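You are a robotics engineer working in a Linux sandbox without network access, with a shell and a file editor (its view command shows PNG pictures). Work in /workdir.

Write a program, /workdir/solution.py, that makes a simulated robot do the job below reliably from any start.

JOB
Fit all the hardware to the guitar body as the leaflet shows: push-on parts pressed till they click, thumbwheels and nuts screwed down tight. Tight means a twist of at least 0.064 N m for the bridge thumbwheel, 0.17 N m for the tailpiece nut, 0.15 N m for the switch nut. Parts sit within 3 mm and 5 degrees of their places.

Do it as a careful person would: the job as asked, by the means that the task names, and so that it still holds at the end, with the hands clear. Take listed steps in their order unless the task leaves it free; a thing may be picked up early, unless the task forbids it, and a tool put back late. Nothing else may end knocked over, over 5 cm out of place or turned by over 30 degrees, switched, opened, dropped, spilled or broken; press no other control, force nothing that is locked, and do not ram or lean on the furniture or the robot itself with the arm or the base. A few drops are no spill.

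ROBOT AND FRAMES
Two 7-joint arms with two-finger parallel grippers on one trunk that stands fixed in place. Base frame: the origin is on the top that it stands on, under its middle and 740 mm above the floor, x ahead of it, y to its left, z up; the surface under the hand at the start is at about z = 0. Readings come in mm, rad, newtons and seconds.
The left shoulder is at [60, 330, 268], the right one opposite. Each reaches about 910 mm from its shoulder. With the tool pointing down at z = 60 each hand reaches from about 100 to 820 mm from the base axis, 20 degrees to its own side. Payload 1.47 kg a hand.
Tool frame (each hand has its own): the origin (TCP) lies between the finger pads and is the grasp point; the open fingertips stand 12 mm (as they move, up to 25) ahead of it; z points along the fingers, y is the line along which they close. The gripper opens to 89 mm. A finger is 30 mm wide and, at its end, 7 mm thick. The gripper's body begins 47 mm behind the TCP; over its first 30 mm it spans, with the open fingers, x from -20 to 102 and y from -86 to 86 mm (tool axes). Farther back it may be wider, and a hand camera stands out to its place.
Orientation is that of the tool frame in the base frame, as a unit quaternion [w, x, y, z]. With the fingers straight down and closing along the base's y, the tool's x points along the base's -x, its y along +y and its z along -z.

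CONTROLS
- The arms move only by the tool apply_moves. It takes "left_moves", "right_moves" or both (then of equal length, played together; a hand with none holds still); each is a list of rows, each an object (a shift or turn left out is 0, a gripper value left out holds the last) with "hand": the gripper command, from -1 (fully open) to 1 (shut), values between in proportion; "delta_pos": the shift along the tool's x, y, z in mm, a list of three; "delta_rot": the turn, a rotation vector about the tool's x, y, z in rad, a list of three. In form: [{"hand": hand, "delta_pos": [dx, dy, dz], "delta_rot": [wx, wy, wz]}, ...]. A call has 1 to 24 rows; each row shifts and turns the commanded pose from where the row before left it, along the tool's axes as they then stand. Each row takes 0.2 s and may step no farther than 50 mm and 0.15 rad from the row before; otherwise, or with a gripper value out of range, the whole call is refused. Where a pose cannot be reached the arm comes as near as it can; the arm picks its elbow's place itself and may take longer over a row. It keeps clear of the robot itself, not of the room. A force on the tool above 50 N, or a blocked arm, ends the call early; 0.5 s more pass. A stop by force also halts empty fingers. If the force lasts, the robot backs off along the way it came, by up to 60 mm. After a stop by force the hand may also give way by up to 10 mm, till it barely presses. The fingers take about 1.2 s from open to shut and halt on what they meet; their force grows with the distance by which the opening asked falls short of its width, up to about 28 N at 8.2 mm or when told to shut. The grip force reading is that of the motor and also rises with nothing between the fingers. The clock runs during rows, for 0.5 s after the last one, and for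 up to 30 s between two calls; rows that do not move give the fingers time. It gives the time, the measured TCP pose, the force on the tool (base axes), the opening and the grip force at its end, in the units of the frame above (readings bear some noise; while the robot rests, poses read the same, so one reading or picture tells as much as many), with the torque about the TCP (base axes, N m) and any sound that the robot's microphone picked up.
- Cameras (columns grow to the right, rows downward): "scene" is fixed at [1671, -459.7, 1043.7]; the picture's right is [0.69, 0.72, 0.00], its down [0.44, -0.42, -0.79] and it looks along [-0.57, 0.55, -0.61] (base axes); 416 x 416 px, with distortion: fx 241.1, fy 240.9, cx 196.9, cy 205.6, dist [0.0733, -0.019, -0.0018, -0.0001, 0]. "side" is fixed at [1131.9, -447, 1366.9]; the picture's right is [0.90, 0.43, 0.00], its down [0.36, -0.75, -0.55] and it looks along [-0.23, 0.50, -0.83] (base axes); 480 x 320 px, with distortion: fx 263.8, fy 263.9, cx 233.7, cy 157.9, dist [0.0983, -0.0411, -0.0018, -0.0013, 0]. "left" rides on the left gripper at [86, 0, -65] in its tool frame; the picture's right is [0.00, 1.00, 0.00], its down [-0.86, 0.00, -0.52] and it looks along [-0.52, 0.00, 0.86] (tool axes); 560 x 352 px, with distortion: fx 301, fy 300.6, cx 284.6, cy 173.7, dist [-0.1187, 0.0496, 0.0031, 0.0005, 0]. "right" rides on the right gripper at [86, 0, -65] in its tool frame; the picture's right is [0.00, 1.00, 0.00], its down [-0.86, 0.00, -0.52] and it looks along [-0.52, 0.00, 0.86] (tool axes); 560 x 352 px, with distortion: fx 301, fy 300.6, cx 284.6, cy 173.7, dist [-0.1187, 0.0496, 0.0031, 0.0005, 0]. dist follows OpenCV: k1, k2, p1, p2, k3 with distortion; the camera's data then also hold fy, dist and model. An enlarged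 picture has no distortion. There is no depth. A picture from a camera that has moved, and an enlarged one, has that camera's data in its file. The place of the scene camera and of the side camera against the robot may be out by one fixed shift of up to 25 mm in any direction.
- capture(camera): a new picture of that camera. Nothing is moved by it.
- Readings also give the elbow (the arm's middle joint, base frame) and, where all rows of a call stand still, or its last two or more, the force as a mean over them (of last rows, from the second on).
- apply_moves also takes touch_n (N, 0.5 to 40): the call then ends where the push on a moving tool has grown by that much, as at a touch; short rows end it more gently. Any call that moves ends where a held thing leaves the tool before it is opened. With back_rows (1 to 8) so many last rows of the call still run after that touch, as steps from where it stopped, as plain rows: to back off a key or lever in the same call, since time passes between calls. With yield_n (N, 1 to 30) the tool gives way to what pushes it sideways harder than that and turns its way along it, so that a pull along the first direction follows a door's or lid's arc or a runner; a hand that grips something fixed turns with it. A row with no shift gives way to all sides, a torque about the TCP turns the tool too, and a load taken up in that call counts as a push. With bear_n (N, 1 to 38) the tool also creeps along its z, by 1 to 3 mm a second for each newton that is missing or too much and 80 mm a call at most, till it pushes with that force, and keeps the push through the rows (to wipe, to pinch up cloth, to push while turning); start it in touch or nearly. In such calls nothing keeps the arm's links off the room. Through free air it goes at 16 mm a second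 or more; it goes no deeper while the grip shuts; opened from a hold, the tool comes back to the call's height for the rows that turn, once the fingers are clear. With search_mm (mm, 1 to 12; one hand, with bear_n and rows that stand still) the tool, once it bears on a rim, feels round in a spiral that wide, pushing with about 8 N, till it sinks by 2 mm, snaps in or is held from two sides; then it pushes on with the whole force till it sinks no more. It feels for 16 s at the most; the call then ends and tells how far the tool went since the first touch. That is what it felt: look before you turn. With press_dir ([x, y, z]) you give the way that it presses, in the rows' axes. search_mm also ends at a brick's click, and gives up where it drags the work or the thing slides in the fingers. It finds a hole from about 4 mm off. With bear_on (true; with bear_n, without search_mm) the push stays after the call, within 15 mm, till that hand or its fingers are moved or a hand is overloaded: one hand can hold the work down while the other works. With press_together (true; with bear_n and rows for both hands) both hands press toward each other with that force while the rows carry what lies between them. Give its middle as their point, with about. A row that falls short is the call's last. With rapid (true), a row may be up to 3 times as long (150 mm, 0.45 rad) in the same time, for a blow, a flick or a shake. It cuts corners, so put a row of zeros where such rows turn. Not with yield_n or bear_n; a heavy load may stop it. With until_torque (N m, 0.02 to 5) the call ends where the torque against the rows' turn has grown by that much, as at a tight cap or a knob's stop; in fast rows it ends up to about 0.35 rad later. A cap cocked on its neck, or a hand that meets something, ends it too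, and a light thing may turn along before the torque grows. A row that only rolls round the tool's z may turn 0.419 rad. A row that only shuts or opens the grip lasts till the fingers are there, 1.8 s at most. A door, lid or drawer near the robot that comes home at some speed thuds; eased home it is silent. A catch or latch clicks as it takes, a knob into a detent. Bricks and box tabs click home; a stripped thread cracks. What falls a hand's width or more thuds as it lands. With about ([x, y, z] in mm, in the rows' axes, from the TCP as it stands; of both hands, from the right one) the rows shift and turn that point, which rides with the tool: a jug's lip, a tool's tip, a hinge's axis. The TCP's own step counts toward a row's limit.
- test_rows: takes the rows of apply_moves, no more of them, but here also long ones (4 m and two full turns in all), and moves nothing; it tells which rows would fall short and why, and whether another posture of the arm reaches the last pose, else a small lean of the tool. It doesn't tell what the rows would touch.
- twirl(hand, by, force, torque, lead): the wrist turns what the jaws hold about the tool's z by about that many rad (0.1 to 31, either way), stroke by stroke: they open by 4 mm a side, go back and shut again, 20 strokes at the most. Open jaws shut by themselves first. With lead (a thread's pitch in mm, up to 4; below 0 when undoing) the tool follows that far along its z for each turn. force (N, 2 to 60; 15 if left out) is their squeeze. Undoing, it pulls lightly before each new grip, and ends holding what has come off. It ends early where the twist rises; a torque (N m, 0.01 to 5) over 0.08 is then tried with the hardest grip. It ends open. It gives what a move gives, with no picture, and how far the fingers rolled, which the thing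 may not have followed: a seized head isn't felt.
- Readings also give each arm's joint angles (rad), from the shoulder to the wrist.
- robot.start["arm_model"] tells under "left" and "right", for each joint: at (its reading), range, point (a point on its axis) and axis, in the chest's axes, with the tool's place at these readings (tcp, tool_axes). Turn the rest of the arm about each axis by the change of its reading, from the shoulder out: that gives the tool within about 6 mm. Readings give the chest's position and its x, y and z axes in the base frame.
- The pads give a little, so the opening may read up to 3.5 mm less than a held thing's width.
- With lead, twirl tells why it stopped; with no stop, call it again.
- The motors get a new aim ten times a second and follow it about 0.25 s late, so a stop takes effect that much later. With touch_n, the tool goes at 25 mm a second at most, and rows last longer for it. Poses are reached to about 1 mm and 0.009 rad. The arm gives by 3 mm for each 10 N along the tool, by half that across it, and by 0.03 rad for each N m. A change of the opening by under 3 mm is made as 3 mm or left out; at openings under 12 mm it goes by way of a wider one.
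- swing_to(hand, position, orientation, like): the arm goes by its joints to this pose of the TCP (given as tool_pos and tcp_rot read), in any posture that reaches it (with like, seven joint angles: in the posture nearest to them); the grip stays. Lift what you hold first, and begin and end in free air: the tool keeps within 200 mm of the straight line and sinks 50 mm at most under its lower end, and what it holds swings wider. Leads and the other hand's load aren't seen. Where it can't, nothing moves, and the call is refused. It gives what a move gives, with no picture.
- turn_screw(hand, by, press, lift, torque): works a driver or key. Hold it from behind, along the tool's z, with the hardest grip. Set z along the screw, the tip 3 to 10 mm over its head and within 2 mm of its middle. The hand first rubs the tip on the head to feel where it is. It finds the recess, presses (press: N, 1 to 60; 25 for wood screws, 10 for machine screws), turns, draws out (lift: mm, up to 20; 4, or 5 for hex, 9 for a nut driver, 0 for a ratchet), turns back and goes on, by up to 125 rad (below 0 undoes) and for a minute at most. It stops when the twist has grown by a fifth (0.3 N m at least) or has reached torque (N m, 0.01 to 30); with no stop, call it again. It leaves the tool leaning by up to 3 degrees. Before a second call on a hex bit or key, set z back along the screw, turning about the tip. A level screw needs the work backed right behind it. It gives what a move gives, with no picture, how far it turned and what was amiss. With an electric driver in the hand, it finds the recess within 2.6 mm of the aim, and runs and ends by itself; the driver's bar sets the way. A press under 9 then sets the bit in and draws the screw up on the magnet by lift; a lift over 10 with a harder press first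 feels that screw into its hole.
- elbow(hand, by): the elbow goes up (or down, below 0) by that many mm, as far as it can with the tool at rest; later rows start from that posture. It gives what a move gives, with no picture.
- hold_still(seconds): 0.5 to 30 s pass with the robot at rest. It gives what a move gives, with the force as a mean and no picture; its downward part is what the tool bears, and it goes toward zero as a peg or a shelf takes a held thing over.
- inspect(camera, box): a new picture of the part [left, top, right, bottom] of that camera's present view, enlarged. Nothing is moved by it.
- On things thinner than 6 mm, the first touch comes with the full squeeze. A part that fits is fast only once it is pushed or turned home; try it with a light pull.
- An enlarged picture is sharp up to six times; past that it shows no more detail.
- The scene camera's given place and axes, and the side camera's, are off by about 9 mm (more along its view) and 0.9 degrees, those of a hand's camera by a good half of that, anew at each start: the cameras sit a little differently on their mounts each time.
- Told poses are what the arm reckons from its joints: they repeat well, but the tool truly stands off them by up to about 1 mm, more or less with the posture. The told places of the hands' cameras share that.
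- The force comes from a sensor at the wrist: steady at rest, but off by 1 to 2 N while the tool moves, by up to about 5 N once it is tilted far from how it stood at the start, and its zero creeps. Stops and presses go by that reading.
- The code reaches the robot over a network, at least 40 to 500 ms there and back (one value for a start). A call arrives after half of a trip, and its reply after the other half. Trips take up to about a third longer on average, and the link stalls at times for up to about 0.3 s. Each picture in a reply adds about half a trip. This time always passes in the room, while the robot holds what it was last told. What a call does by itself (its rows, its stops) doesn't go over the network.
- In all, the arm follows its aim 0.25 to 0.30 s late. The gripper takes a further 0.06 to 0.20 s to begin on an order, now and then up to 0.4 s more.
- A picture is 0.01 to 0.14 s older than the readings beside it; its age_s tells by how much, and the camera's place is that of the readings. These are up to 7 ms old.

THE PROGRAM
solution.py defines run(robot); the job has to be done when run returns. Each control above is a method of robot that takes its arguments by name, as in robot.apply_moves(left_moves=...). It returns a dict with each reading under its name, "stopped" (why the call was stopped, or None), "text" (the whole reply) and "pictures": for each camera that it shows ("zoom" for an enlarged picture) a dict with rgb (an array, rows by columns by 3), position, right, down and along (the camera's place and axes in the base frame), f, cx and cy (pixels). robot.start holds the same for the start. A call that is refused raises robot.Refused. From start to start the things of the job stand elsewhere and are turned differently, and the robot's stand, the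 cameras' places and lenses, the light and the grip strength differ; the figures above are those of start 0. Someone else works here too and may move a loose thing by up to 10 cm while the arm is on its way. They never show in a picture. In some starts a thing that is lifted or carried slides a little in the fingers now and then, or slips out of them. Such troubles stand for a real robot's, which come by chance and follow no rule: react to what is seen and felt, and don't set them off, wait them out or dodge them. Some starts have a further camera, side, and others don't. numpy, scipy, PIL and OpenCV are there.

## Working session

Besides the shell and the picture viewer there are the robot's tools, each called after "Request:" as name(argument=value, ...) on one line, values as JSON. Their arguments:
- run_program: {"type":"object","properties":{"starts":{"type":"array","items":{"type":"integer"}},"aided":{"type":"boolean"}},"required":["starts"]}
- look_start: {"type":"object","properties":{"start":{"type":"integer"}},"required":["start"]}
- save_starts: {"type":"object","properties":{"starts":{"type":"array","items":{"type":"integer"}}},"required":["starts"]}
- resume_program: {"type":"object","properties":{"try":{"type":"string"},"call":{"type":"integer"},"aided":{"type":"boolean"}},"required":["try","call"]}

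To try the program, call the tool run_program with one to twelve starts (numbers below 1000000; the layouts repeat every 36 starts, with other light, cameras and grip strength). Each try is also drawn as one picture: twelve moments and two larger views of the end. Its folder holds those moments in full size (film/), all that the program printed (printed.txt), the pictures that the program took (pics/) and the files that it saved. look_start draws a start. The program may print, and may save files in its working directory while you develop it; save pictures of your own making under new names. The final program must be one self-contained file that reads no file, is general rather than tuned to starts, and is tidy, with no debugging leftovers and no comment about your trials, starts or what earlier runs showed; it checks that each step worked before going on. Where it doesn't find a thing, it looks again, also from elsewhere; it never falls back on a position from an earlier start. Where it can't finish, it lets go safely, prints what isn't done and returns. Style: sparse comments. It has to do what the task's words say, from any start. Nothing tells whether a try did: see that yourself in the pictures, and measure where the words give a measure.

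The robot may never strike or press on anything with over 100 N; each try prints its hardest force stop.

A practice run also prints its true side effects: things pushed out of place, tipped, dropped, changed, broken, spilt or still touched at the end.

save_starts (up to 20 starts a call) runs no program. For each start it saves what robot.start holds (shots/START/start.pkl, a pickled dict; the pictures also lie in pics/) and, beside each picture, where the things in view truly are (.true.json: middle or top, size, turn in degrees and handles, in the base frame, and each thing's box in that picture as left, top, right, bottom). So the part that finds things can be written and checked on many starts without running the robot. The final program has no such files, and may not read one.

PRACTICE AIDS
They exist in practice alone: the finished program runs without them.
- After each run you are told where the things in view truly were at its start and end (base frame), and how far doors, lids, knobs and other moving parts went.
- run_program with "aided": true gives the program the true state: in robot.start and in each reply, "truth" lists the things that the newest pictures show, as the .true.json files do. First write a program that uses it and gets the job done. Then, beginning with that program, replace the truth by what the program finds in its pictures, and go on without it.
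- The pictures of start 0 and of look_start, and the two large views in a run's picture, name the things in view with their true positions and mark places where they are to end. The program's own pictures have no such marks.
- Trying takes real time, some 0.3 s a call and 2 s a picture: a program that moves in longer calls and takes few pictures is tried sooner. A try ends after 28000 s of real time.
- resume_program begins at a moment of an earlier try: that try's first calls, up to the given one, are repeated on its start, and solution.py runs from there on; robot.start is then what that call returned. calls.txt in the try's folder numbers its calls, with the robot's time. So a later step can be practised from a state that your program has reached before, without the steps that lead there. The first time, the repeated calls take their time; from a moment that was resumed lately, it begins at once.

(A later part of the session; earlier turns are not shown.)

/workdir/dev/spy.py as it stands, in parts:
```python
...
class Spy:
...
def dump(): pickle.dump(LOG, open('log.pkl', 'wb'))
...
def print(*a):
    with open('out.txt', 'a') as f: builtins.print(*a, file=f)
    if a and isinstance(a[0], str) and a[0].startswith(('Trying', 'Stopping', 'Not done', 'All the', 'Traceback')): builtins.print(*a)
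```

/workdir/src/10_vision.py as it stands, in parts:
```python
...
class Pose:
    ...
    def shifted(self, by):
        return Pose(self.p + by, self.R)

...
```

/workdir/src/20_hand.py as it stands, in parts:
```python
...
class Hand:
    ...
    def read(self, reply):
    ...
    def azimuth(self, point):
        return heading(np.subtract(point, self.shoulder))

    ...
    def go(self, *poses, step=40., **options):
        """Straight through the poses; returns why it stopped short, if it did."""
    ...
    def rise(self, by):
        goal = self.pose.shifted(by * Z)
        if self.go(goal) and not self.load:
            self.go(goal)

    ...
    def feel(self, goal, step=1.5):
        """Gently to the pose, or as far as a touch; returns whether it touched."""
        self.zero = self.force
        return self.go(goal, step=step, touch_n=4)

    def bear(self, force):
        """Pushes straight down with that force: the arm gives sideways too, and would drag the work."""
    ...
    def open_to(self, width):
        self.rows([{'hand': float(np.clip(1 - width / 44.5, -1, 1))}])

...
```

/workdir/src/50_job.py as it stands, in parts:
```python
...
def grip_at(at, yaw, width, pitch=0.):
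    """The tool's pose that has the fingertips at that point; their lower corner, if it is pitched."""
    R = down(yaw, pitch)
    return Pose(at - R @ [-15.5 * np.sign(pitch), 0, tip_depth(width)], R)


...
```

```bash
cd /workdir; cat src/20_hand.py src/30_models.py src/90_run.py; cat mk.sh; cat dev/relay.py dev/main.py
```

```text
# ---------------------------------------------------------------- hands

DOWN = np.diag([-1., 1., -1.])
CAMERA = Pose([86, 0, -65], np.array([[0, 1, 0], [-.8565, 0, -.5162], [-.5162, 0, .8565]]).T)
BULK = np.array([[x, y, z] for x, y, z in ((-20, 86, -47), (60, 86, -47), (115, 25, -70), (0, 60, -250), (-50, 0, -250))
                 for y in (y, -y)])
GIVE = np.array([[0.45, 0, 0.25], [0, 0.4, 0], [0.25, 0, 0.77]])  # mm / N: outward, across, up
REACH, CRUISE = 595, 165


class Trouble(Exception):
    pass


def down(yaw, pitch=0.):
    """Fingers down, the camera on the side opposite to `yaw`; `pitch` raises the camera."""
    return turn(yaw * Z) @ turn(pitch * Y) @ DOWN


def tip_depth(width):
    """How far the fingertips stand ahead of the TCP at this opening."""
    return float(np.interp(width, [0, 12, 24, 35, 45, 56, 67, 78, 89],
                           [24, 24.6, 24.7, 24.2, 23.3, 21.6, 19.1, 16, 12]))


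def finger_ends(width):
    """The edges of the pads and shells at the ends of both fingers, in the tool's frame."""
    end = tip_depth(width)
    layers = [(oblong(29, 100, 2.4, (0, end - 50.7)), (0, 2)), (oblong(31, 100, 2.2, (0, end - 50)), (2, 7))]
    return Shape([np.array([[x, side * (width / 2 + y), z] for x, z in outline for y in span])
                  for side in (1, -1) for outline, span in layers], step=0.7, keep=lambda p: p[2] > end - 14)


def finger(side, width):
    """The faces of a body round one whole finger, in the tool's frame."""
    return faces([[x, side * (width / 2 + y), tip_depth(width) - back] for x in (15.5, -15.5)
                  for y, back in ((0, 0), (7, 0), (14, 12), (0, 70), (22, 70))])


class Hand:
    def __init__(self, robot, name):
        self.robot, self.name = robot, name
        self.side = 1 if name == 'left' else -1
        self.model = {k: np.array(v) for k, v in robot.start['arm_model'][name].items()}
        self.chest = Pose(robot.start['chest position'], np.array(robot.start['chest axes']).T)
        self.shoulder = self.chest(self.model['point'][0])
        self.mount, self.white, self.heard = Pose(), np.ones(3), False
        self.load, self.held, self.span, self.zero = None, Pose(), 0., np.zeros(3)
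        self.read(robot.start)
        self.lens = self.look()

    def read(self, reply):
        w, x, y, z = reply[self.name + '_tcp_rot']
        self.pose = Pose(reply[self.name + '_tool_pos'], Rotation.from_quat([x, y, z, w]).as_matrix())
        self.force, self.moment = np.array(reply[self.name + '_wrist_force']), np.array(reply[self.name + '_moment'])
        self.joints = np.array(reply[self.name + '_joint angles'])
        self.width = reply[self.name + '_grip_width']
        self.heard |= 'snap' in reply['text'] or 'click' in reply['text']
        return reply['stopped']

    def azimuth(self, point):
        return heading(np.subtract(point, self.shoulder))

    def roll(self, pose):
        """The wrist's angle from the middle of its range, for a tool that points roughly down."""
        return wrap(heading(pose.R[:, 0] + np.cross(Z, pose.R[:, 1])) - self.azimuth(pose.p))

    def stretch(self, pose):
        """The distance from the shoulder to the wrist joint."""
        d = (pose([0, 0, -247]) - self.shoulder) @ pose.R
        return math.hypot(d[2], math.hypot(d[0], d[1]) - 76)

    def reaches(self, point):
        return self.stretch(Pose([*point[:2], 90], DOWN)) < REACH

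    def strain(self, pose):
        """How awkward the pose is for the wrist and the elbow, and how near to the leaflet's stand."""
        roll = abs(self.roll(pose))
        x, y, z = pose(BULK).T
        stand = np.minimum(345 - 0.36 * z - x, 280 - np.abs(y + 20)).clip(0).max()
        return 0.05 * roll ** 2 + 30 * max(0, roll - 2.6) + max(0, self.stretch(pose) - REACH) / 10 + stand / 20

    def eased(self, pose):
        """The pose, drawn toward the shoulder as far as a bent elbow needs."""
        while self.stretch(pose) > REACH:
            pose = pose.shifted(5 * unit(self.shoulder - pose([0, 0, -247])))
        return pose

    def posture(self, pose):
        """Joint angles that reach the pose with the elbow up, and by how many mm they miss it."""
        m = self.model

        def error(q):
            tool = Pose(m['tcp'], m['tool_axes'].T)
            for i in reversed(range(7)):
                R = turn(unit(m['axis'][i]) * (q[i] - m['at'][i]))
                tool = Pose(m['point'][i] - R @ m['point'][i], R) @ tool
            tool = self.chest @ tool
            return np.r_[tool.p - pose.p, 200 * turn_vector(tool.R @ pose.R.T), 3 * q[2], q[4]]

        low, high = m['range'].T + [[0.1], [-0.1]]
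        best = min((least_squares(error, [-self.azimuth(pose.p), 0, 0, 1.8, 0, 1.3, q], bounds=(low, high), max_nfev=40)
                    for q in (-2, 0, 2)), key=lambda s: s.cost)
        return best.x.tolist(), np.linalg.norm(best.fun[:6])

    def rows(self, rows, **options):
        return self.read(self.robot.apply_moves(**{self.name + '_moves': rows}, **options))

    def go(self, *poses, step=40., **options):
        """Straight through the poses; returns why it stopped short, if it did."""
        rows, last = [], self.pose
        for pose in poses:
            spin = turn_vector(last.R.T @ pose.R)
            n = max(1, math.ceil(distance(pose.p, last.p) / step), math.ceil(np.linalg.norm(spin) / 0.145))
            for i in range(n):
                shift = (pose.p - last.p) @ last.R @ turn(spin * i / n) / n
                rows.append({'delta_pos': shift.tolist(), 'delta_rot': (spin / n).tolist()})
            last = pose
        for i in range(0, len(rows), 24):
            stopped = self.rows(rows[i:i + 24], **options)
            if stopped:
                return stopped

    def rise(self, by):
        goal = self.pose.shifted(by * Z)
        if self.go(goal) and not self.load:
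            self.go(goal)

    def glide(self, goal):
        """Straight to the pose, with the wrist turning the way that keeps it within its range."""
        start = self.pose
        spin = self.roll(goal) + self.azimuth(goal.p) - self.roll(start) - self.azimuth(start.p)
        lean = turn_vector(turn(-spin * Z) @ goal.R @ start.R.T)
        n = max(1, math.ceil(distance(goal.p, start.p) / 39), math.ceil(math.hypot(spin, np.linalg.norm(lean)) / 0.135))
        stopped = self.go(*(Pose(start.p + s * (goal.p - start.p), turn(s * spin * Z) @ turn(s * lean) @ start.R)
                            for s in np.arange(1, n + 1) / n))
        if stopped or apart(self.pose, goal) > 12:
            raise Trouble(f'the {self.name} hand was stopped on its way ({stopped})')

    def feel(self, goal, step=1.5):
        """Gently to the pose, or as far as a touch; returns whether it touched."""
        self.zero = self.force
        return self.go(goal, step=step, touch_n=4)

    def bear(self, force):
        """Pushes straight down with that force: the arm gives sideways too, and would drag the work."""
        axes = turn(self.azimuth(self.pose.p) * Z)
        for _ in range(4):
            excess = self.force - self.zero - force * Z
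            if np.linalg.norm(excess) < 2:
                return
            shift = 0.85 * axes @ GIVE @ axes.T @ excess
            n = math.ceil(np.linalg.norm(shift) / 3)
            self.rows([{'delta_pos': (shift @ self.pose.R / n).tolist()}] * n + [{}])

    def free_side(self):
        """Toward the other finger from the one that stands on something."""
        self.bear(0)
        rest = self.moment
        self.bear(9)
        way = np.sign((self.moment - rest) @ self.pose.R[:, 0])
        note('free side', (self.moment - rest) @ self.pose.R)
        self.bear(0)
        return way * self.pose.R[:, 1]

    def travel(self, goal):
        """Up, across by the joints, and down."""
        if distance(self.pose.p[:2], goal.p[:2]) > 60 or apart(Pose(goal.p, self.pose.R), goal) > 40:
            if self.pose.p[2] < CRUISE - 5:
                self.rise(CRUISE - self.pose.p[2])
            self.swing(Pose([*goal.p[:2], max(goal.p[2], CRUISE)], goal.R))
        if apart(self.pose, goal) > 2:
            self.go(goal)
        if apart(self.pose, goal) > 5:
            raise Trouble(f'the {self.name} hand was stopped on its way')

    def swing(self, goal):
        x, y, z, w = Rotation.from_matrix(goal.R).as_quat().tolist()
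        try:
            self.read(self.robot.swing_to(hand=self.name, position=goal.p.tolist(), orientation=[w, x, y, z],
                                          like=self.posture(goal)[0]))
        except self.robot.Refused:
            raise Trouble(f'the {self.name} hand finds no way to {goal.p.round()}')

    def open_to(self, width):
        self.rows([{'hand': float(np.clip(1 - width / 44.5, -1, 1))}])

    def shut(self):
        self.rows([{'hand': 1.}])

    def view(self, picture):
        return View(picture, self.mount, [(self.pose, finger(side, self.width), 1.5) for side in (1, -1)], self.white)

    def look(self):
        return self.view(self.robot.capture(camera=self.name)['pictures'][self.name])

    def zoom(self, points, margin=6.):
        """An enlarged picture of the points, with that many mm of room around them."""
        lens = self.lens
        lens.camera = self.pose @ CAMERA @ self.mount
        points = np.reshape(points, (-1, 3))
        uv = lens.project(points)
        low, high = uv.min(0), uv.max(0)
        scale = lens.scale(points.mean(0))
        half = (high - low) / 2 + margin * scale
        half = np.clip((half / lens.size).max(), scale / 8, None).clip(1 / 12, 0.49) * lens.size
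        centre = np.clip((low + high) / 2, half, lens.size - half)
        box = np.r_[centre - half, centre + half].round().astype(int).tolist()
        return self.view(self.robot.inspect(camera=self.name, box=box)['pictures']['zoom'])

    def park(self):
        spot = Pose([380, 430 * self.side, 260], down(math.pi + 0.3 * self.side))
        if apart(self.pose, spot) > 20:
            self.travel(spot)

    def facing(self, point, R, away):
        """The tool's pose that has the point in the middle of the picture, that far away."""
        return self.eased(Pose(point - R @ CAMERA([0, -0.1 * away, away]), R))


def apart(a, b):
    return distance(a.p, b.p) + 100 * np.linalg.norm(turn_vector(a.R.T @ b.R))


# ---------------------------------------------------------------- the guitar and its hardware (mm)

TOP = 42.
BODY = curve([176, 35.3, 164.4, 37.1, 157.9, 43.3, 159.4, 51.3, 166.4, 59.2, 184.4, 66, 200.5, 75, 208.7, 83.4,
              207, 93.3, 196.6, 105.7, 180.1, 116.2, 159.1, 124.5, 136.4, 127.2, 110, 125.1, 83.6, 119.2, 60.5, 111.5,
              37.4, 109.1, 17.6, 111.2, -2.2, 117.5, -22.1, 127.9, -45, 139.3, -71.5, 147.6, -101.2, 151.7,
              -129.1, 147.2, -151.8, 137.1, -171.6, 120.3, -188.2, 95.9, -200.3, 68.1, -206.8, 36.8, -209.3, 3.7,
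              -210.1, -32.7, -205.9, -64.1, -197.6, -90.7, -183.3, -116.2, -161.9, -136.7, -138.3, -150.2,
              -114.4, -153.8, -88, -150.1, -65.2, -142.4, -45.8, -131.4, -25.7, -120.2, -2.2, -113.2, 20.9, -111.6,
              44, -113.6, 66.9, -118.7, 93.4, -122.8, 119.9, -122.4, 142.8, -119.3, 156.9, -113, 165, -104.7,
              166.7, -95.4, 160.1, -88.1, 147.9, -76.5, 137.9, -66.7, 133.6, -58.4, 136.4, -49.1, 143, -40.8,
              151.2, -36.7, 162.8, -35.5, 176, -35.7], 420, closed=False)
PLATE = curve([-43.9, 20.7, -49.9, 20, -54.7, 16.4, -59, 12.7, -59.7, 7.4, -57.4, 1.2, -52.6, -3.7, -47.6, -6.3,
               -29.5, -12.9, -9, -19.5, 10.4, -25.1, 26.2, -29.5, 39.8, -31.9, 51.6, -32.3, 64, -31.3, 72.9, -28.8,
               76.9, -25.3, 79, -19.7, 78.8, -14.1, 76.1, -6.3, 70.4, 2.8, 62.8, 11.9, 57, 16.7, 50.1, 19.5,
               42.1, 20.7], 80, closed=False)
CAVITIES, POTS = (-26, 68), ((-158, -82), (-132, -121), (-100, -87), (-72, -122))
SWITCH = (128, 90)
GUITAR = Shape(
    [lathe((2.35, 43), (2.35, 61.7), (1.45, 63.1), at=(-76, v)) for v in (37, -37)]
    + [lathe((2.9, 43), (2.9, 63.5), (1.8, 65.2), at=(-124, v)) for v in (41, -41)]
    + [lathe((3, 44), (3, 54.3), (2, 55.8), at=pot) for pot in POTS]
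    + [lathe((2.5, 50), (2.5, 55.6), (1.6, 57), at=(u, -78)) for u in (12, 92)]
    + [lathe((5.5, 44), (5.5, 52), at=SWITCH), lathe((3.6, 52), (3.6, 58), at=SWITCH),
       lathe((2, 58), (2, 68.8), (1.27, 70), at=SWITCH)],
    [raised(oblong(w, h, at=(u, 0)), z) for u in CAVITIES for w, h, z in ((40.5, 72, 41.55), (6.8, 20.8, 26.4))]
    + [raised(circle(1.85, (u, v), 8), 26.4) for u in (120, 162) for v in (18, -18)],
    [raised(BODY, 40.73)], step=2.)


def bulk():
    """Points all over the guitar's top, its sides and its posts."""
    grid = np.mgrid[-210:210:4., -155:155:4.].reshape(2, -1).T
    top = [(u, v) for u, v in grid if cv2.pointPolygonTest(BODY.astype(np.float32), (u, v), False) > 0
           and all(abs(u - cavity) > 20 or abs(v) > 36 for cavity in CAVITIES)]
    return np.r_[raised(top, TOP - 3), prism(BODY, 10, 25), GUITAR.P[GUITAR.P[:, 2] > TOP]]


SOLID = bulk()


def bores(r, height, *places):
    """The two mouths of holes that go right through."""
    return [raised(circle(r, (x, 0))[::way], z) for x in places for z, way in ((height, 1), (0, -1))]


def row(length, y, z):
    return np.array([[x, y, z] for x in np.linspace(-length / 2, length / 2, 9)])


class Kind:
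    """A sort of part. Its frame has the origin under its middle, z up and x along its length.

    The fingers close across `width` with their tips at the height `hold`; `skin` is where its colour shows."""

    def __init__(self, name, colour, solids, loops, skin, width, hold, period=0., faces_up=2):
        self.name, self.colour, self.skin, self.width, self.hold, self.period = name, colour, skin, width, hold, period
        self.rolls = (0, math.pi / 2, math.pi)[:faces_up]
        self.shape = Shape(solids, loops, step=2. if period else 1.)
        self.points = np.concatenate(solids)
        self.planes = faces(self.points)
        self.base, self.height = solids[0][:, 2].max(), self.points[:, 2].max()
        self.radius = np.linalg.norm(self.points[:, :2], axis=1).max()
        self.middle = self.height / 2 * Z

    def resting(self, roll):
        """Its pose on a level top when rolled about its x."""
        R = turn(roll * X)
        return Pose([0, -(R @ self.middle)[1], -(self.points @ R[2]).min()], R)

    def bottom(self, pose):
        return pose(self.points)[:, 2].min()

    def likeness(self, views, pose):
        """How well the colour at that place suits it, from 0 to 1."""
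        def seen_in(view):
            r, g, b = view.colours(pose(self.skin)).T + 4
            tint = np.array([np.median(r + g + b) / 3 / view.grey, np.percentile(g / r, 25), np.median((g - b) / r)])
            return math.exp(-(((tint - tint.clip(*np.transpose(self.colour))) / [0.15, 0.07, 0.08]) ** 2).sum())

        # Glare spoils single views of metal and of black, and makes them look like cream or orange.
        return (np.mean if self.colour in (CREAM, ORANGE) else max)([seen_in(view) for view in views])


def rim(r, z):
    return raised(circle(r + 0.01), z + 0.01)


def knob(name, colour):
    return Kind(name, colour, [lathe((10.95, 0), (11, 15.1), (10.85, 15.5), (10.5, 15.8), (7.4, 17.5), (3.9, 18.6), (0.3, 19))],
                [rim(3.3, 0)[::-1]], np.r_[rim(7.5, 13), rim(4, 15)], 22.7, 3.6, faces_up=3)


def pickup(name, colour):
    bobbins = [prism(oblong(70, 18.7, 9.35, (0, y)), 21, 27.3) for y in (9.5, -9.5)]
    poles = [raised(circle(2.55, (x, y), 8), 27.4) for x in range(-25, 26, 10) for y in (9.45, -9.45)]
    return Kind(name, colour, [prism(oblong(68, 36), 0, 21)] + bobbins, poles,
                np.concatenate([row(50, y, 27) for y in (-15.5, -3.5, 3.5, 15.5)]), 38.1, 18, math.pi)


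# Colours, as bounds on the lightness against the surroundings, on green / red and on (green - blue) / red.
BLACK, DARK = [(0, .45), (.65, 9), (-9, .25)], [(0, 1.), (.65, 9), (-9, .13)]
CREAM, CHROME = [(1.2, 9), (.8, 9), (-9, .25)], [(.6, 9), (.75, 9), (-9, .15)]
BRASS, ORANGE = [(.5, 9), (.68, 9), (-9, 9)], [(.3, 9), (.42, .62), (.3, 9)]
RED, MAROON, ANY = [(0, 9), (0, .4), (-9, .2)], [(0, 9), (0, .75), (-9, .12)], [(-9, 9)] * 3

WHEEL = Kind('thumbwheel', BRASS, [lathe((11.1, 0), (10.75, 7.5))], bores(2.8, 7.5, 0), rim(7, 7.4), 22.5, 2)
NUT = Kind('tailpiece nut', CHROME, [lathe((11.05, 0), (11.2, 9.9), (9, 13.1), (4.6, 15.2), (0.3, 16))],
           [rim(9, 13.1), rim(3.3, 0)[::-1]], np.r_[rim(7, 13), rim(4, 14)], 22.7, 2.5, faces_up=3)
COLLAR = Kind('switch nut', DARK, [lathe((12.15, 0), (12.2, 7.9))], bores(6.05, 7.9, 0), rim(9, 7.8), 24.3, 2.3)
WASHER = Kind('switch washer', CREAM, [lathe((17.4, 0), (17.4, 2))], bores(6.1, 2, 0), rim(13, 2), 34.8, -3, faces_up=1)
TIP = Kind('switch tip', RED, [lathe((5.3, 0), (6.2, 2.7), (6.2, 15.2), (4.45, 19.1), (0.3, 19.4))],
           [rim(2.4, 0)[::-1]], np.r_[rim(2.5, 7), rim(2.5, 13)], 12.2, 8, faces_up=3)
HOLDER = Kind('holder', DARK, [lathe((9.9, 0), (9.9, 4.3))], bores(6.5, 4.3, 0), rim(8.2, 4), 20, 1)
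TAILPIECE = Kind('tailpiece', DARK, [prism(oblong(103.1, 18.4, 8.8), 0, 13.3)], bores(4.1, 13.3, -41, 41),
                 row(64, 0, 12), 18.7, 3.6, math.pi)
SADDLES = [prism(oblong(8.5, 6.5, at=(x, 0)), 10.2, 14.6) for x in np.linspace(-26, 26, 6)]
BRIDGE = Kind('bridge', ANY, [prism(oblong(89.3, 13.6, 5.3), 0, 10.2)] + SADDLES,
              bores(3.1, 10.2, -37, 37) + [raised(oblong(61, 9.3), 10.21)], row(60, 0, 6), 13.9, 3, math.pi)
RING = Kind('pickup ring', CREAM, [prism(oblong(91.7, 49.9, 3.3), 0, 7.75)],
            [raised(oblong(71.4, 39.5), 7.75), raised(oblong(71.4, 39.5)[::-1], 0)],
            raised(oblong(82, 44.7, 4), 7.5), 49.9, 2, math.pi, faces_up=1)
GUARD = Kind('pickguard', MAROON, [prism(PLATE, 0, 3.7)], bores(3.15, 3.7, -40, 40),
             np.r_[row(90, 10, 3), row(60, -6, 3) + 20 * X], 53, -5, 2 * math.pi, faces_up=1)
BLACK_KNOB, ORANGE_KNOB = knob('black knob', BLACK), knob('orange knob', ORANGE)
BLACK_PICKUP, CREAM_PICKUP = pickup('black pickup', DARK), pickup('cream pickup', CREAM)
LOOKALIKES = ((WHEEL, NUT, COLLAR, BLACK_KNOB, ORANGE_KNOB, HOLDER), (TAILPIECE, BRIDGE), (BLACK_PICKUP, CREAM_PICKUP))
LARGE = (TAILPIECE, BRIDGE, RING, GUARD, BLACK_PICKUP, CREAM_PICKUP)


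class Seat:
    """A part's place on the guitar, and the heights of its underside where it meets its post,
    where it comes to rest on it and where it is home."""

    def __init__(self, kind, at, meets, rests, home, torque=0., clicks=False):
        self.kind, self.meets, self.rests, self.home, self.torque, self.clicks = kind, meets, rests, home, torque, clicks
        self.pose = flat(*at, home, math.pi / 2 if kind.period == math.pi else 0)


LEAFLET = ([Seat(WHEEL, (-76, v), 63.1, 45.7, 42.6, torque=0.09) for v in (37, -37)]
           + [Seat(TAILPIECE, (-124, 0), 65.2, 42.4, 42.4)]
           + [Seat(NUT, (-124, v), 65.2, 60.3, 55.5, torque=0.22) for v in (41, -41)]
           + [Seat(BRIDGE, (-76, 0), 63.1, 51.2, 51.2)]
           + [Seat(kind, (u, 0), TOP, 27.5, 26.3, clicks=True) for kind, u in zip((CREAM_PICKUP, BLACK_PICKUP), CAVITIES)]
           + [Seat(RING, (u, 0), 53.6, 43.3, 41.9, clicks=True) for u in CAVITIES]
           + [Seat(GUARD, (52, -78), 57, 52, 50, clicks=True), Seat(WASHER, SWITCH, 70, 53, 42.2),
              Seat(COLLAR, SWITCH, 70, 50.4, 44.3, torque=0.2), Seat(TIP, SWITCH, 70, 67, 60.3, clicks=True)]
           + [Seat(kind, pot, 55.8, 47, 44.6, clicks=True) for kind, pot in zip([BLACK_KNOB] * 2 + [ORANGE_KNOB] * 2, POTS)])


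def run(robot):
    job = Job(robot)
    try:
        job.work(LEAFLET)
    except (Lost, Trouble, robot.Refused) as trouble:
        print(f'Stopping: {trouble}.')
        job.recover()
    for hand in job.hands:
        hand.park()
    left = job.doubts + [f'{seat.kind.name} not fitted' for seat in LEAFLET if seat not in job.fitted]
    print('Not done: ' + '; '.join(left) + '.' if left else 'All the hardware is fitted.')
#!/bin/bash
# mk.sh 'python settings' [dev files]: dev build; mk.sh alone: final build
cd /workdir
if [ $# -eq 0 ]; then cat src/*.py | grep -v '^ *note(' > solution.py
else S="$1"; shift; (cat src/*.py dev/spy.py; echo "ONLY=None; VERBOSE=True"; echo "$S"; cat dev/main.py "$@") > solution.py; fi
python3 -m py_compile solution.py

_Job2 = Job
class Job(_Job2):
    done = set()
    def can_fit(s, hand, seat):
        if seat.kind in FORCE and seat not in s.done:
            s.done.add(seat); return False
        return _Job2.can_fit(s, hand, seat)

import traceback
_Job, _run = Job, run
class Job(_Job):
    def __init__(s, robot):
        _Job.__init__(s, robot); HANDS.update({h.name: h for h in s.hands})
    def work(s, seats):
        _Job.work(s, [seats[i] for i in ONLY] if ONLY else seats)
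def run(robot):
    spy = Spy(robot, VERBOSE)
    try: _run(spy)
    except Exception: print(traceback.format_exc())
    finally: dump()
```

```bash
cd /workdir; ls runs | tail -12; cat log.sh nt.sh; cat dev/spy.py; ./nt.sh 024_start95 0 900 | head -120
```

```text
023_start72
023_start81
023_start94
023_start95
023_start96
023_start99
024_start101
024_start105
024_start81
024_start94
024_start95
024_start99
#!/bin/bash
# log.sh RUN from to : calls and notes between call numbers
f=$(ls -d /workdir/runs/*$1* | head -1)/out.txt
awk -v a=$2 -v b=$3 '{ if (match($0,/#[0-9]+/)) n=substr($0,RSTART+1,RLENGTH-1)+0; if (n>=a && n<=b) print }' $f | sed -E "s/apply_moves /mv/; s/swing_to /sw/; s/\{'position[^}]*\}//; s/, 'press_dir[^]]*\]//; s/ t=[0-9]+//; s/ Mz=[-0-9.]+//; s/ g=0\.[0-9]//; s/ e=[-0-9./]+//; s/\{'touch_n': 4\}/T/; s/array//g; s/ +/ /g; s/, /,/g" | sed -E "s/\['stops so far[^]]*\]//" | cut -c1-200
#!/bin/bash
# nt.sh RUN from to [grep -v pattern]: notes only
awk -v a=$2 -v b=$3 '{ if (match($0,/#[0-9]+/)) n=substr($0,RSTART+1,RLENGTH-1)+0; if (n>=a && n<=b) print }' /workdir/runs/$1/out.txt | grep -v '^  #' | sed -E 's/array//g; s/ +/ /g; s/\[ /[/g' | grep -v "${4:-zzzz}" | cut -c1-140


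# ---- dev logging
import pickle, re
np.set_printoptions(precision=2, suppress=True, linewidth=200)
LOG = []
TAG = ['']
HANDS = {}
class Spy:
    def __init__(s, robot, verbose=True):
        CLOCK[0] = s
        s.robot, s.start, s.Refused, s.n, s.last, s.verbose = robot, robot.start, robot.Refused, 0, robot.start, verbose
    def __getattr__(s, name):
        f = getattr(s.robot, name)
        def call(**kw):
            r = f(**kw); s.n += 1
            if name in ('capture', 'inspect'):
                h = kw['camera']; p = dict(r['pictures'][h if name == 'capture' else 'zoom'])
                p['rgb'] = cv2.imencode('.jpg', p['rgb'], [1, 95])[1]
                p.update(n=s.n, hand=h, tag=TAG[0], truth=r.get('truth'), **{k: s.last.get(h + '_' + k) for k in ('tool_pos', 'tcp_rot', 'grip_width', 'joint angles')})
                if h in HANDS: p.update(mount=(HANDS[h].mount.p, HANDS[h].mount.R), white=HANDS[h].white)
                LOG.append(p)
            elif name != 'test_rows':
                s.last = r
                h = kw.get('hand') or ('left' if 'left_moves' in kw else 'right')
                opts = {k: v for k, v in kw.items() if not k.endswith('_moves') and k not in ('like', 'orientation', 'hand')}
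                extra = [l for l in r['text'].split('\n') if l.strip() and not re.match(r'(time|left_|right_|chest|left joints|right joints|stopped|strokes)', l)]
                if s.verbose: print(f"  #{s.n} t={r['time']:.0f} {name} {h[0]} {opts or ''} p={r[h+'_tool_pos']} F={r[h+'_wrist_force']} Mz={r[h+'_moment'][2]} w={r[h+'_grip_width']} g={r[h+'_grasp_force']} e={r[h+'_elbow'][2]:.0f}/{r[h+'_joint angles'][2]:.1f} {'STOP:'+re.sub(r'stopped in |[(].*?hand[)]: |; the commanded.*', '', r['stopped']).replace('the force on the tool changed by as much as was asked','touch') if r['stopped'] else ''} {extra or ''}")
            return r
        return call
def dump(): pickle.dump(LOG, open('log.pkl', 'wb'))
CLOCK = [None]
def note(*a):
    TAG[0] = str(a[0])
    print(f'#{CLOCK[0].n}', *a)
import builtins
_OUT = []
def print(*a):
    with open('out.txt', 'a') as f: builtins.print(*a, file=f)
    if a and isinstance(a[0], str) and a[0].startswith(('Trying', 'Stopping', 'Not done', 'All the', 'Traceback')): builtins.print(*a)
#52 == thumbwheel [-76. 37. 42.6]
#52 lead thumbwheel [523.96 342.12 4.17] 0.92
#54 above [(0.98, ([524., 342., 13.]))]
#54 grip own 0.15 crowd 0.2 clash 0.0 strain 0.12 roll 1.56
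#58 identify thumbwheel 0.92 [0.19 0.17 0.39 0.39 0.15] [524.62 341.12 11.75] tilt 0.0
#58 grip own 0.15 crowd 0.1 clash 0.0 strain 0.12 roll 1.56
#67 held [0.5 0.49 0.97] -0.0 0.8 [1.59 0.52 -0.2 ] 0.01 0.83
#67 guitar [513.97 -75.71 -0.11] 89.82 support 0.84
#70 probe [0. 0.] off [0.37 -0.11] proud 16.3
#77 eased -0.4
#87 guitar [514.91 -75.93 -0.12] 89.9 support 0.8
#87 check proud [-0. -0.03 1.44] support 0.79 colour 0.21
#87 == thumbwheel [-76. -37. 42.6]
#87 lead thumbwheel [520.45 263.99 7.81] 0.86
#90 above [(0.98, ([520., 264., 13.]))]
#90 grip own 0.0 crowd 0.0 clash 0.0 strain 0.0 roll -0.12
#94 identify thumbwheel 0.91 [0.25 0.2 0.4 0.41 0.15] [519.71 264.15 11.75] tilt 0.0
#94 grip own 0.0 crowd 0.0 clash 0.0 strain 0.0 roll -0.12
#102 guitar [513.83 -75.71 -0.19] 89.8 support 0.85
#104 set down 41.77777609553691
#111 above [(0.98, ([433., -86., 45.])), (0.23, ([439., -89., 52.])), (0.21, ([423., -95., 57.]))]
#111 grip own 0.0 crowd 0.01 clash 0.0 strain 0.0 roll -0.05
#115 identify thumbwheel 0.9 [0.37 0.16 0.31 0.42 0.16] [433.6 -86.31 45.75] tilt 0.0
#115 grip own 0.0 crowd 0.01 clash 0.0 strain 0.0 roll -0.05
#123 held [-0.14 0.42 0.1 ] -0.0 0.91 [-0.82 0.39 0.65] -0.01 0.92
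#123 guitar [513.54 -76.21 -0.86] 89.85 support 0.76
#126 probe [0. 0.] off [0.48 -0.06] proud 0.9
#137 guitar [513.74 -75.88 -0.96] 89.98 support 0.82
#137 check proud [-0.01 -0.03 0.33] support 0.64 colour 0.0
#137 == switch washer [128. 90. 42.2]
#137 lead switch washer [521. 205.07 19.84] 0.95
#141 above [(np.float64(0.98), ([520., 204., 22.]))]
#141 grip own 0.0 crowd 0.01 clash 0.0 strain 0.09 roll -1.3
#145 identify switch washer 0.93 [] [520.63 204.8 19. ] tilt 0.0
#145 grip own 0.0 crowd 0.05 clash 0.0 strain 0.09 roll -1.31
#153 guitar [513.61 -75.66 -0.36] 89.78 support 0.84
#155 set down 46.26642977064468
#161 above [(np.float64(0.92), ([434., -85., 46.]))]
#161 grip own 0.0 crowd 0.0 clash 0.0 strain 0.0 roll 0.05
#165 identify switch washer 0.87 [] [433.16 -85.32 43. ] tilt 0.0
#165 grip own 0.0 crowd 0.0 clash 1.5 strain 0.0 roll 0.05
Trying again: the switch washer was not gripped.
#175 above [(np.float64(0.92), ([431., -90., 46.]))]
#175 grip own 0.0 crowd 0.4 clash 0.0 strain 0.01 roll -0.46
#179 identify switch washer 0.7 [] [430.75 -88.93 43. ] tilt 0.0
#179 grip own 0.0 crowd 0.38 clash 1.5 strain 0.01 roll -0.46
Trying again: the switch washer was not gripped.
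#189 above [(np.float64(0.92), ([433., -90., 46.]))]
#189 grip own 0.0 crowd 0.0 clash 0.0 strain 0.02 roll 0.58
#193 identify switch washer 0.87 [] [432.31 -89.86 43. ] tilt 0.0
#193 grip own 0.0 crowd 0.0 clash 1.5 strain 0.02 roll 0.58
Trying again: the switch washer was not gripped.
#203 above [(np.float64(0.92), ([432., -94., 46.]))]
#203 grip own 0.0 crowd 0.48 clash 0.0 strain 0.05 roll -0.98
#207 identify switch washer 0.7 [] [432.32 -94.29 43. ] tilt 0.0
#207 grip own 0.0 crowd 0.4 clash 1.5 strain 0.05 roll -0.98
Trying again: the switch washer was not gripped.
#219 above [(np.float64(0.91), ([439., -98., 46.]))]
#219 grip own 0.0 crowd 0.08 clash 0.0 strain 0.06 roll 1.11
#223 identify switch washer 0.89 [] [438.31 -98.5 43. ] tilt 0.0
#223 grip own 0.0 crowd 0.08 clash 1.5 strain 0.06 roll 1.11
Trying again: the switch washer was not gripped.
#234 find guitar [513.72 -75.91 0. ] 0.84
#253 lead switch washer [443.24 -113.61 46.07] 0.92
#255 above [(np.float64(0.87), ([444., -112., 46.]))]
#255 grip own 0.0 crowd 0.14 clash 0.0 strain 0.01 roll 0.33
#259 identify switch washer 0.86 [] [443.45 -111.49 43. ] tilt 0.0
#259 grip own 0.0 crowd 0.09 clash 1.5 strain 0.01 roll 0.33
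Trying again: the switch washer was not gripped.
#269 above [(np.float64(0.89), ([442., -115., 46.]))]
#269 grip own 0.0 crowd 0.15 clash 0.0 strain 0.04 roll 0.86
#273 identify switch washer 0.86 [] [441.81 -115.18 43. ] tilt 0.0
#273 grip own 0.0 crowd 0.15 clash 1.5 strain 0.04 roll 0.86
Trying again: the switch washer was not gripped.
#283 above [(np.float64(0.89), ([443., -123., 46.]))]
#283 grip own 0.0 crowd 0.1 clash 0.0 strain 0.26 roll -2.27
#287 identify switch washer 0.87 [] [444.01 -123.48 43. ] tilt 0.0
#287 grip own 0.0 crowd 0.09 clash 1.5 strain 0.26 roll -2.27
Trying again: the switch washer was not gripped.
#296 above [(np.float64(0.88), ([444., -129., 46.]))]
#296 grip own 0.0 crowd 0.16 clash 0.0 strain 0.02 roll 0.61
#300 identify switch washer 0.85 [] [443.33 -129.22 43. ] tilt 0.0
#300 grip own 0.0 crowd 0.52 clash 1.5 strain 0.0 roll -0.17
Trying again: the switch washer was not gripped.
Stopping: the switch washer could not be fitted.
Not done: tailpiece not fitted; tailpiece nut not fitted; tailpiece nut not fitted; bridge not fitted; cream pickup not fitted; black pickup
```

```bash
cd /workdir; ./log.sh 024_start95 145 192; grep -n "" runs/024_start95/calls.txt | sed -n 160,175p | cut -c1-200; ls runs/024_start95
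```

```text
#145 identify switch washer 0.93 [] [520.63 204.8 19. ] tilt 0.0
#145 grip own 0.0 crowd 0.05 clash 0.0 strain 0.09 roll -1.31
 #146 mvl p=[520.2,203.8,114.4] F=[-0.2,-0.4,-0.1] w=44.5 
 #147 mvl p=[521.0,204.4,114.3] F=[-0.1,-0.2,0.0] w=44.5 
 #148 mvl p=[520.4,205.1,74.1] F=[-0.1,-0.4,0.1] w=44.5 
 #149 mvl T p=[520.2,205.2,38.1] F=[0.0,0.0,0.2] w=44.5 
 #150 mvl p=[520.0,205.4,38.5] F=[-0.2,-0.2,0.1] w=34.7 g=27.7 
 #151 mvl p=[519.8,205.8,109.1] F=[-0.2,0.0,-0.1] w=34.7 g=28.2 
 #152 mvl p=[435.5,-86.2,108.3] F=[0.3,-0.2,-0.2] w=34.7 g=28.0 
#153 guitar [513.61 -75.66 -0.36] 89.78 support 0.84
 #154 mvl p=[433.0,-85.9,76.4] F=[-0.3,-0.2,-0.1] w=34.7 g=27.6 
 #155 mvl T p=[432.8,-84.5,66.8] F=[-0.1,-0.3,0.5] w=34.7 g=28.4 STOP:row 9 touch 
#155 set down 46.26642977064468
 #156 mvl p=[432.8,-84.5,66.7] F=[-0.2,-0.2,0.2] w=41.7 
 #157 mvl p=[432.9,-84.5,66.8] F=[-0.2,-0.1,0.2] w=41.7 
 #158 mvl p=[432.1,-84.4,122.9] F=[-0.3,-0.2,-0.1] w=41.7 
 #159 mvl p=[432.3,-84.1,165.1] F=[-0.4,-0.1,-0.1] w=41.7 
 #160 swl p=[399.2,-47.2,207.7] F=[-0.7,-0.2,0.7] w=41.7 
#161 above [(np.float64(0.92),([434.,-85.,46.]))]
#161 grip own 0.0 crowd 0.0 clash 0.0 strain 0.0 roll 0.05
 #162 mvl p=[399.2,-47.1,207.4] F=[-0.7,-0.3,0.7] w=44.8 
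 #163 swl p=[434.1,-85.4,164.9] F=[0.0,-0.2,0.3] w=44.8 
 #164 mvl p=[433.7,-85.8,114.3] F=[-0.1,-0.2,0.3] w=44.8 
#165 identify switch washer 0.87 [] [433.16 -85.32 43. ] tilt 0.0
#165 grip own 0.0 crowd 0.0 clash 1.5 strain 0.0 roll 0.05
 #166 mvl p=[433.5,-85.7,114.3] F=[-0.2,-0.1,0.1] w=44.8 
 #167 mvl p=[433.1,-84.8,114.2] F=[-0.2,-0.4,0.1] w=44.8 
 #168 mvl T p=[433.5,-84.8,66.1] F=[-0.1,-0.3,0.7] w=44.8 STOP:row 17 touch 
 #169 mvl p=[433.8,-84.2,65.9] F=[-0.5,0.5,4.3] w=44.0 
 #170 mvl p=[434.2,-85.2,68.2] F=[-0.5,1.9,9.2] w=0.0 g=22.1 
Trying again: the switch washer was not gripped.
 #171 mvl p=[434.2,-84.5,69.0] F=[0.4,0.4,3.6] w=6.4 
 #172 mvl p=[432.5,-83.5,108.4] F=[0.0,-0.2,-0.1] w=6.4 
 #173 mvl p=[432.9,-83.7,164.7] F=[-0.1,-0.3,0.2] w=6.4 
 #174 swl p=[399.5,-47.8,207.7] F=[-0.9,-0.5,0.7] w=6.4 
#175 above [(np.float64(0.92),([431.,-90.,46.]))]
#175 grip own 0.0 crowd 0.4 clash 0.0 strain 0.01 roll -0.46
 #176 mvl p=[399.5,-47.8,207.6] F=[-0.8,-0.5,0.7] w=44.5 
 #177 swl p=[431.5,-89.9,164.7] F=[-0.4,-0.1,0.1] w=44.5 
 #178 mvl p=[430.0,-90.3,114.8] F=[-0.1,-0.3,0.2] w=44.5 
#179 identify switch washer 0.7 [] [430.75 -88.93 43. ] tilt 0.0
#179 grip own 0.0 crowd 0.38 clash 1.5 strain 0.01 roll -0.46
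 #180 mvl p=[429.6,-89.7,114.2] F=[-0.2,-0.3,0.0] w=44.5 
 #181 mvl p=[430.4,-88.7,114.1] F=[-0.3,-0.7,0.3] w=44.5 
 #182 mvl T p=[431.6,-89.0,65.8] F=[-0.2,-0.1,0.8] w=44.5 STOP:row 17 touch 
 #183 mvl p=[431.5,-88.9,65.9] F=[0.3,-0.7,2.9] w=44.5 
 #184 mvl p=[430.6,-89.2,68.3] F=[-2.3,0.8,9.5] w=0.0 g=21.7 
Trying again: the switch washer was not gripped.
 #185 mvl p=[430.7,-88.8,68.9] F=[-0.6,-0.2,2.2] w=5.9 
 #186 mvl p=[429.8,-87.6,108.0] F=[-0.2,-0.3,0.0] w=5.9 
 #187 mvl p=[429.9,-87.5,164.9] F=[-0.5,-0.2,0.0] w=5.9 
 #188 swl p=[397.2,-50.9,207.2] F=[-0.5,-0.6,0.8] w=5.9 
#189 above [(np.float64(0.92),([433.,-90.,46.]))]
#189 grip own 0.0 crowd 0.0 clash 0.0 strain 0.02 roll 0.58
 #190 mvl p=[397.3,-50.8,207.2] F=[-0.9,-0.4,0.6] w=44.8 
 #191 swl p=[432.5,-90.2,165.0] F=[-0.2,-0.2,0.1] w=44.8 
 #192 mvl p=[433.5,-89.6,114.6] F=[-0.3,-0.3,0.4] w=44.8 
160:160 385.8 s swing_to
161:161 385.9 s inspect
162:162 387.6 s apply_moves
163:163 389.3 s swing_to
164:164 390.4 s apply_moves
165:165 390.6 s inspect
166:166 391.7 s apply_moves
167:167 392.6 s apply_moves
168:168 397.0 s apply_moves
169:169 398.6 s apply_moves
170:170 400.8 s apply_moves
171:171 404.4 s apply_moves
172:172 405.6 s apply_moves
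173:173 406.8 s apply_moves
174:174 409.3 s swing_to
175:175 409.5 s inspect
calls.txt
film
film.png
log.pkl
out.txt
pics
printed.txt
solution.py
```

```bash
cd /workdir; cat > dev/wash.py <<'EOF'

def run(robot):
    spy = Spy(robot, True)
    try:
        hand = Hand(spy, 'left')
        def where():
            r = spy.capture(camera='left')
            for t in r['truth']:
                if 'washer' in t['name']:
                    return t
        t = where(); print(t)
        for F, W, pitch in TRIALS:
            t = where()
            p = np.array(t.get('middle', t.get('top')), float)
            grip = grip_at(np.r_[p[:2], 39], math.pi + hand.azimuth(p), 34.8, pitch)
            hand.open_to(44)
            hand.go(grip.shifted(14 * Z))
            hand.feel(grip, 3)
            hand.bear(F)
            z0 = hand.pose.p[2]
            for w in W:
                hand.open_to(w)
            z1, w1, f1 = hand.pose.p[2], hand.width, hand.force[2]
            hand.go(hand.pose.shifted(25 * Z))
            t = where()
            builtins.print('trial', F, W, pitch, 'z', z0, z1, 'F', f1, 'w', w1, hand.width, 'washer', t and t.get('middle'))
            hand.feel(hand.pose.shifted(-27 * Z), 3)
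            hand.open_to(44)
            hand.rise(45)
    except Exception: print(traceback.format_exc())
    finally: dump()
EOF
./mk.sh 'TRIALS=[(4,[33],0),(10,[0],0),(10,[33],0),(16,[0],0),(16,[33],0),(4,[0],0.3),(10,[0],0.3),(10,[33],0.3),(4,[0],-0.3),(4,[0],0)]' dev/wash.py; python3 - <<'EOF'
import json,glob
f=sorted(glob.glob('/workdir/shots/*/pics/*left.true.json'))[0]
print(open(f).read()[:800])
EOF
```

```text
{"time_s": 0.0, "things": [{"name": "guitar body", "centre": [539.0, -35.0, 35.0], "size": [421.0, 307.0, 70.0], "yaw": 93.0, "tilt": 0, "foot_top_z": [0.0, 70.0], "box": [-3, 76, 227, 282]}, {"name": "saddle bridge", "centre": [337.0, 301.0, 7.0], "size": [14.0, 90.0, 15.0], "yaw": -180.0, "tilt": 90, "foot_top_z": [0.0, 14.0], "box": [300, 15, 389, 32]}, {"name": "tailpiece", "centre": [438.0, 377.0, 15.0], "size": [19.0, 104.0, 13.0], "yaw": 90.0, "tilt": 0, "foot_top_z": [8.0, 21.0], "box": [384, 73, 420, 160]}, {"name": "switch washer", "centre": [520.0, 255.0, 19.0], "size": [35.0, 35.0, 2.0], "yaw": 90.0, "tilt": 0, "foot_top_z": [18.0, 20.0], "box": [282, 167, 309, 191]}, {"name": "black pickup", "centre": [659.0, -312.0, 22.0], "size": [38.0, 70.0, 28.0], "yaw": -19.0, "tilt": 0, 
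```

```bash
cd /workdir; sed -i "s/t.get('middle', t.get('top'))/t['centre']/; s/t.get('middle')/t['centre']/" dev/wash.py; ./mk.sh 'TRIALS=[(4,[33],0),(10,[0],0),(10,[33],0),(16,[0],0),(16,[33],0),(4,[0],0.3),(10,[0],0.3),(10,[33],0.3),(4,[0],-0.3),(4,[0],0)]' dev/wash.py
```

```text
(no output)
```

Request:
resume_program(try="024_start95", call=167, aided=true)

```text
start 95: the program ran to its end; ended at 545 s after 120 calls; force stops 0; side effects: none; picture: runs/025_start95/film.png
truly, at the start (base frame, mm): guitar body middle [515.0, -76.0, 35.0], turned 90.0 degrees; saddle bridge middle [403.0, 193.0, 16.0], turned -14.0 degrees; tailpiece middle [438.0, 327.0, 15.0], turned 90.0 degrees; switch washer middle [520.0, 205.0, 19.0], turned 90.0 degrees; black pickup middle [613.0, -369.0, 22.0], turned 96.0 degrees; pickup ring middle [512.0, -369.0, 12.0], turned 87.0 degrees; cream pickup middle [613.0, -461.0, 22.0], turned 82.0 degrees; pickup ring middle [500.0, -508.0, 12.0], turned 172.0 degrees; bridge thumbwheel middle [520.0, 265.0, 12.0], turned 90.0 degrees; tailpiece nut middle [464.0, 205.0, 16.0], turned 90.0 degrees; bridge thumbwheel middle [524.0, 343.0, 12.0], turned -1.0 degrees; tailpiece nut middle [455.0, 262.0, 16.0], turned 14.0 degrees; volume knob middle [449.0, 403.0, 9.0], turned 138.0 degrees; volume knob middle [606.0, 359.0, 17.0], turned 67.0 degrees; tone knob middle [573.0, 313.0, 17.0], turned -32.0 degrees; tone knob middle [575.0, 205.0, 17.0], turned 90.0 degrees
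truly, at the end (base frame, mm): guitar body middle [515.0, -76.0, 35.0], turned 90.0 degrees; saddle bridge middle [403.0, 193.0, 16.0], turned -14.0 degrees; tailpiece middle [438.0, 327.0, 15.0], turned 90.0 degrees; switch washer middle [452.0, -60.0, 43.0], turned 142.0 degrees; black pickup middle [613.0, -369.0, 22.0], turned 96.0 degrees; pickup ring middle [512.0, -369.0, 12.0], turned 87.0 degrees; cream pickup middle [613.0, -461.0, 22.0], turned 82.0 degrees; pickup ring middle [500.0, -508.0, 12.0], turned 172.0 degrees; tailpiece nut middle [464.0, 205.0, 16.0], turned 90.0 degrees; bridge thumbwheel middle [477.0, -151.0, 47.0], turned -126.0 degrees; tailpiece nut middle [455.0, 262.0, 16.0], turned 14.0 degrees; pickguard middle [416.0, -409.0, 20.0], turned 90.0 degrees; guitar leaflet middle [219.0, -52.0, 133.0], turned 82.0 degrees; pickup board middle [520.0, -415.0, 9.0], turned 90.0 degrees; fittings board middle [520.0, 265.0, 12.0], turned 90.0 degrees
trial 4 [33] 0 z 65.8 68.9 F 0.6 w 32.5 32.5 washer [436.0, -83.0, 43.0]
trial 10 [0] 0 z 65.9 68.6 F 0.3 w 0.0 0.0 washer [444.0, -77.0, 43.0]
trial 10 [33] 0 z 65.7 68.2 F 1.7 w 33.3 33.3 washer [447.0, -75.0, 43.0]
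trial 16 [0] 0 z 65.7 68.4 F 19.7 w 0.0 0.0 washer [450.0, -70.0, 43.0]
trial 16 [33] 0 z 65.9 68.8 F 19.9 w 26.0 32.8 washer [448.0, -69.0, 43.0]
trial 4 [0] 0.3 z 69.3 70.0 F 4.5 w 34.7 34.7 washer [448.0, -69.0, 65.0]
trial 10 [0] 0.3 z 69.1 70.2 F 13.7 w 34.7 34.4 washer [447.0, -68.0, 59.0]
trial 10 [33] 0.3 z 69.1 70.2 F 14.4 w 34.7 34.7 washer [445.0, -66.0, 60.0]
trial 4 [0] -0.3 z 69.0 69.9 F 5.7 w 34.7 34.7 washer [445.0, -66.0, 65.0]
trial 4 [0] 0 z 65.8 68.4 F 0.1 w 0.0 0.0 washer [451.0, -61.0, 43.0]
```

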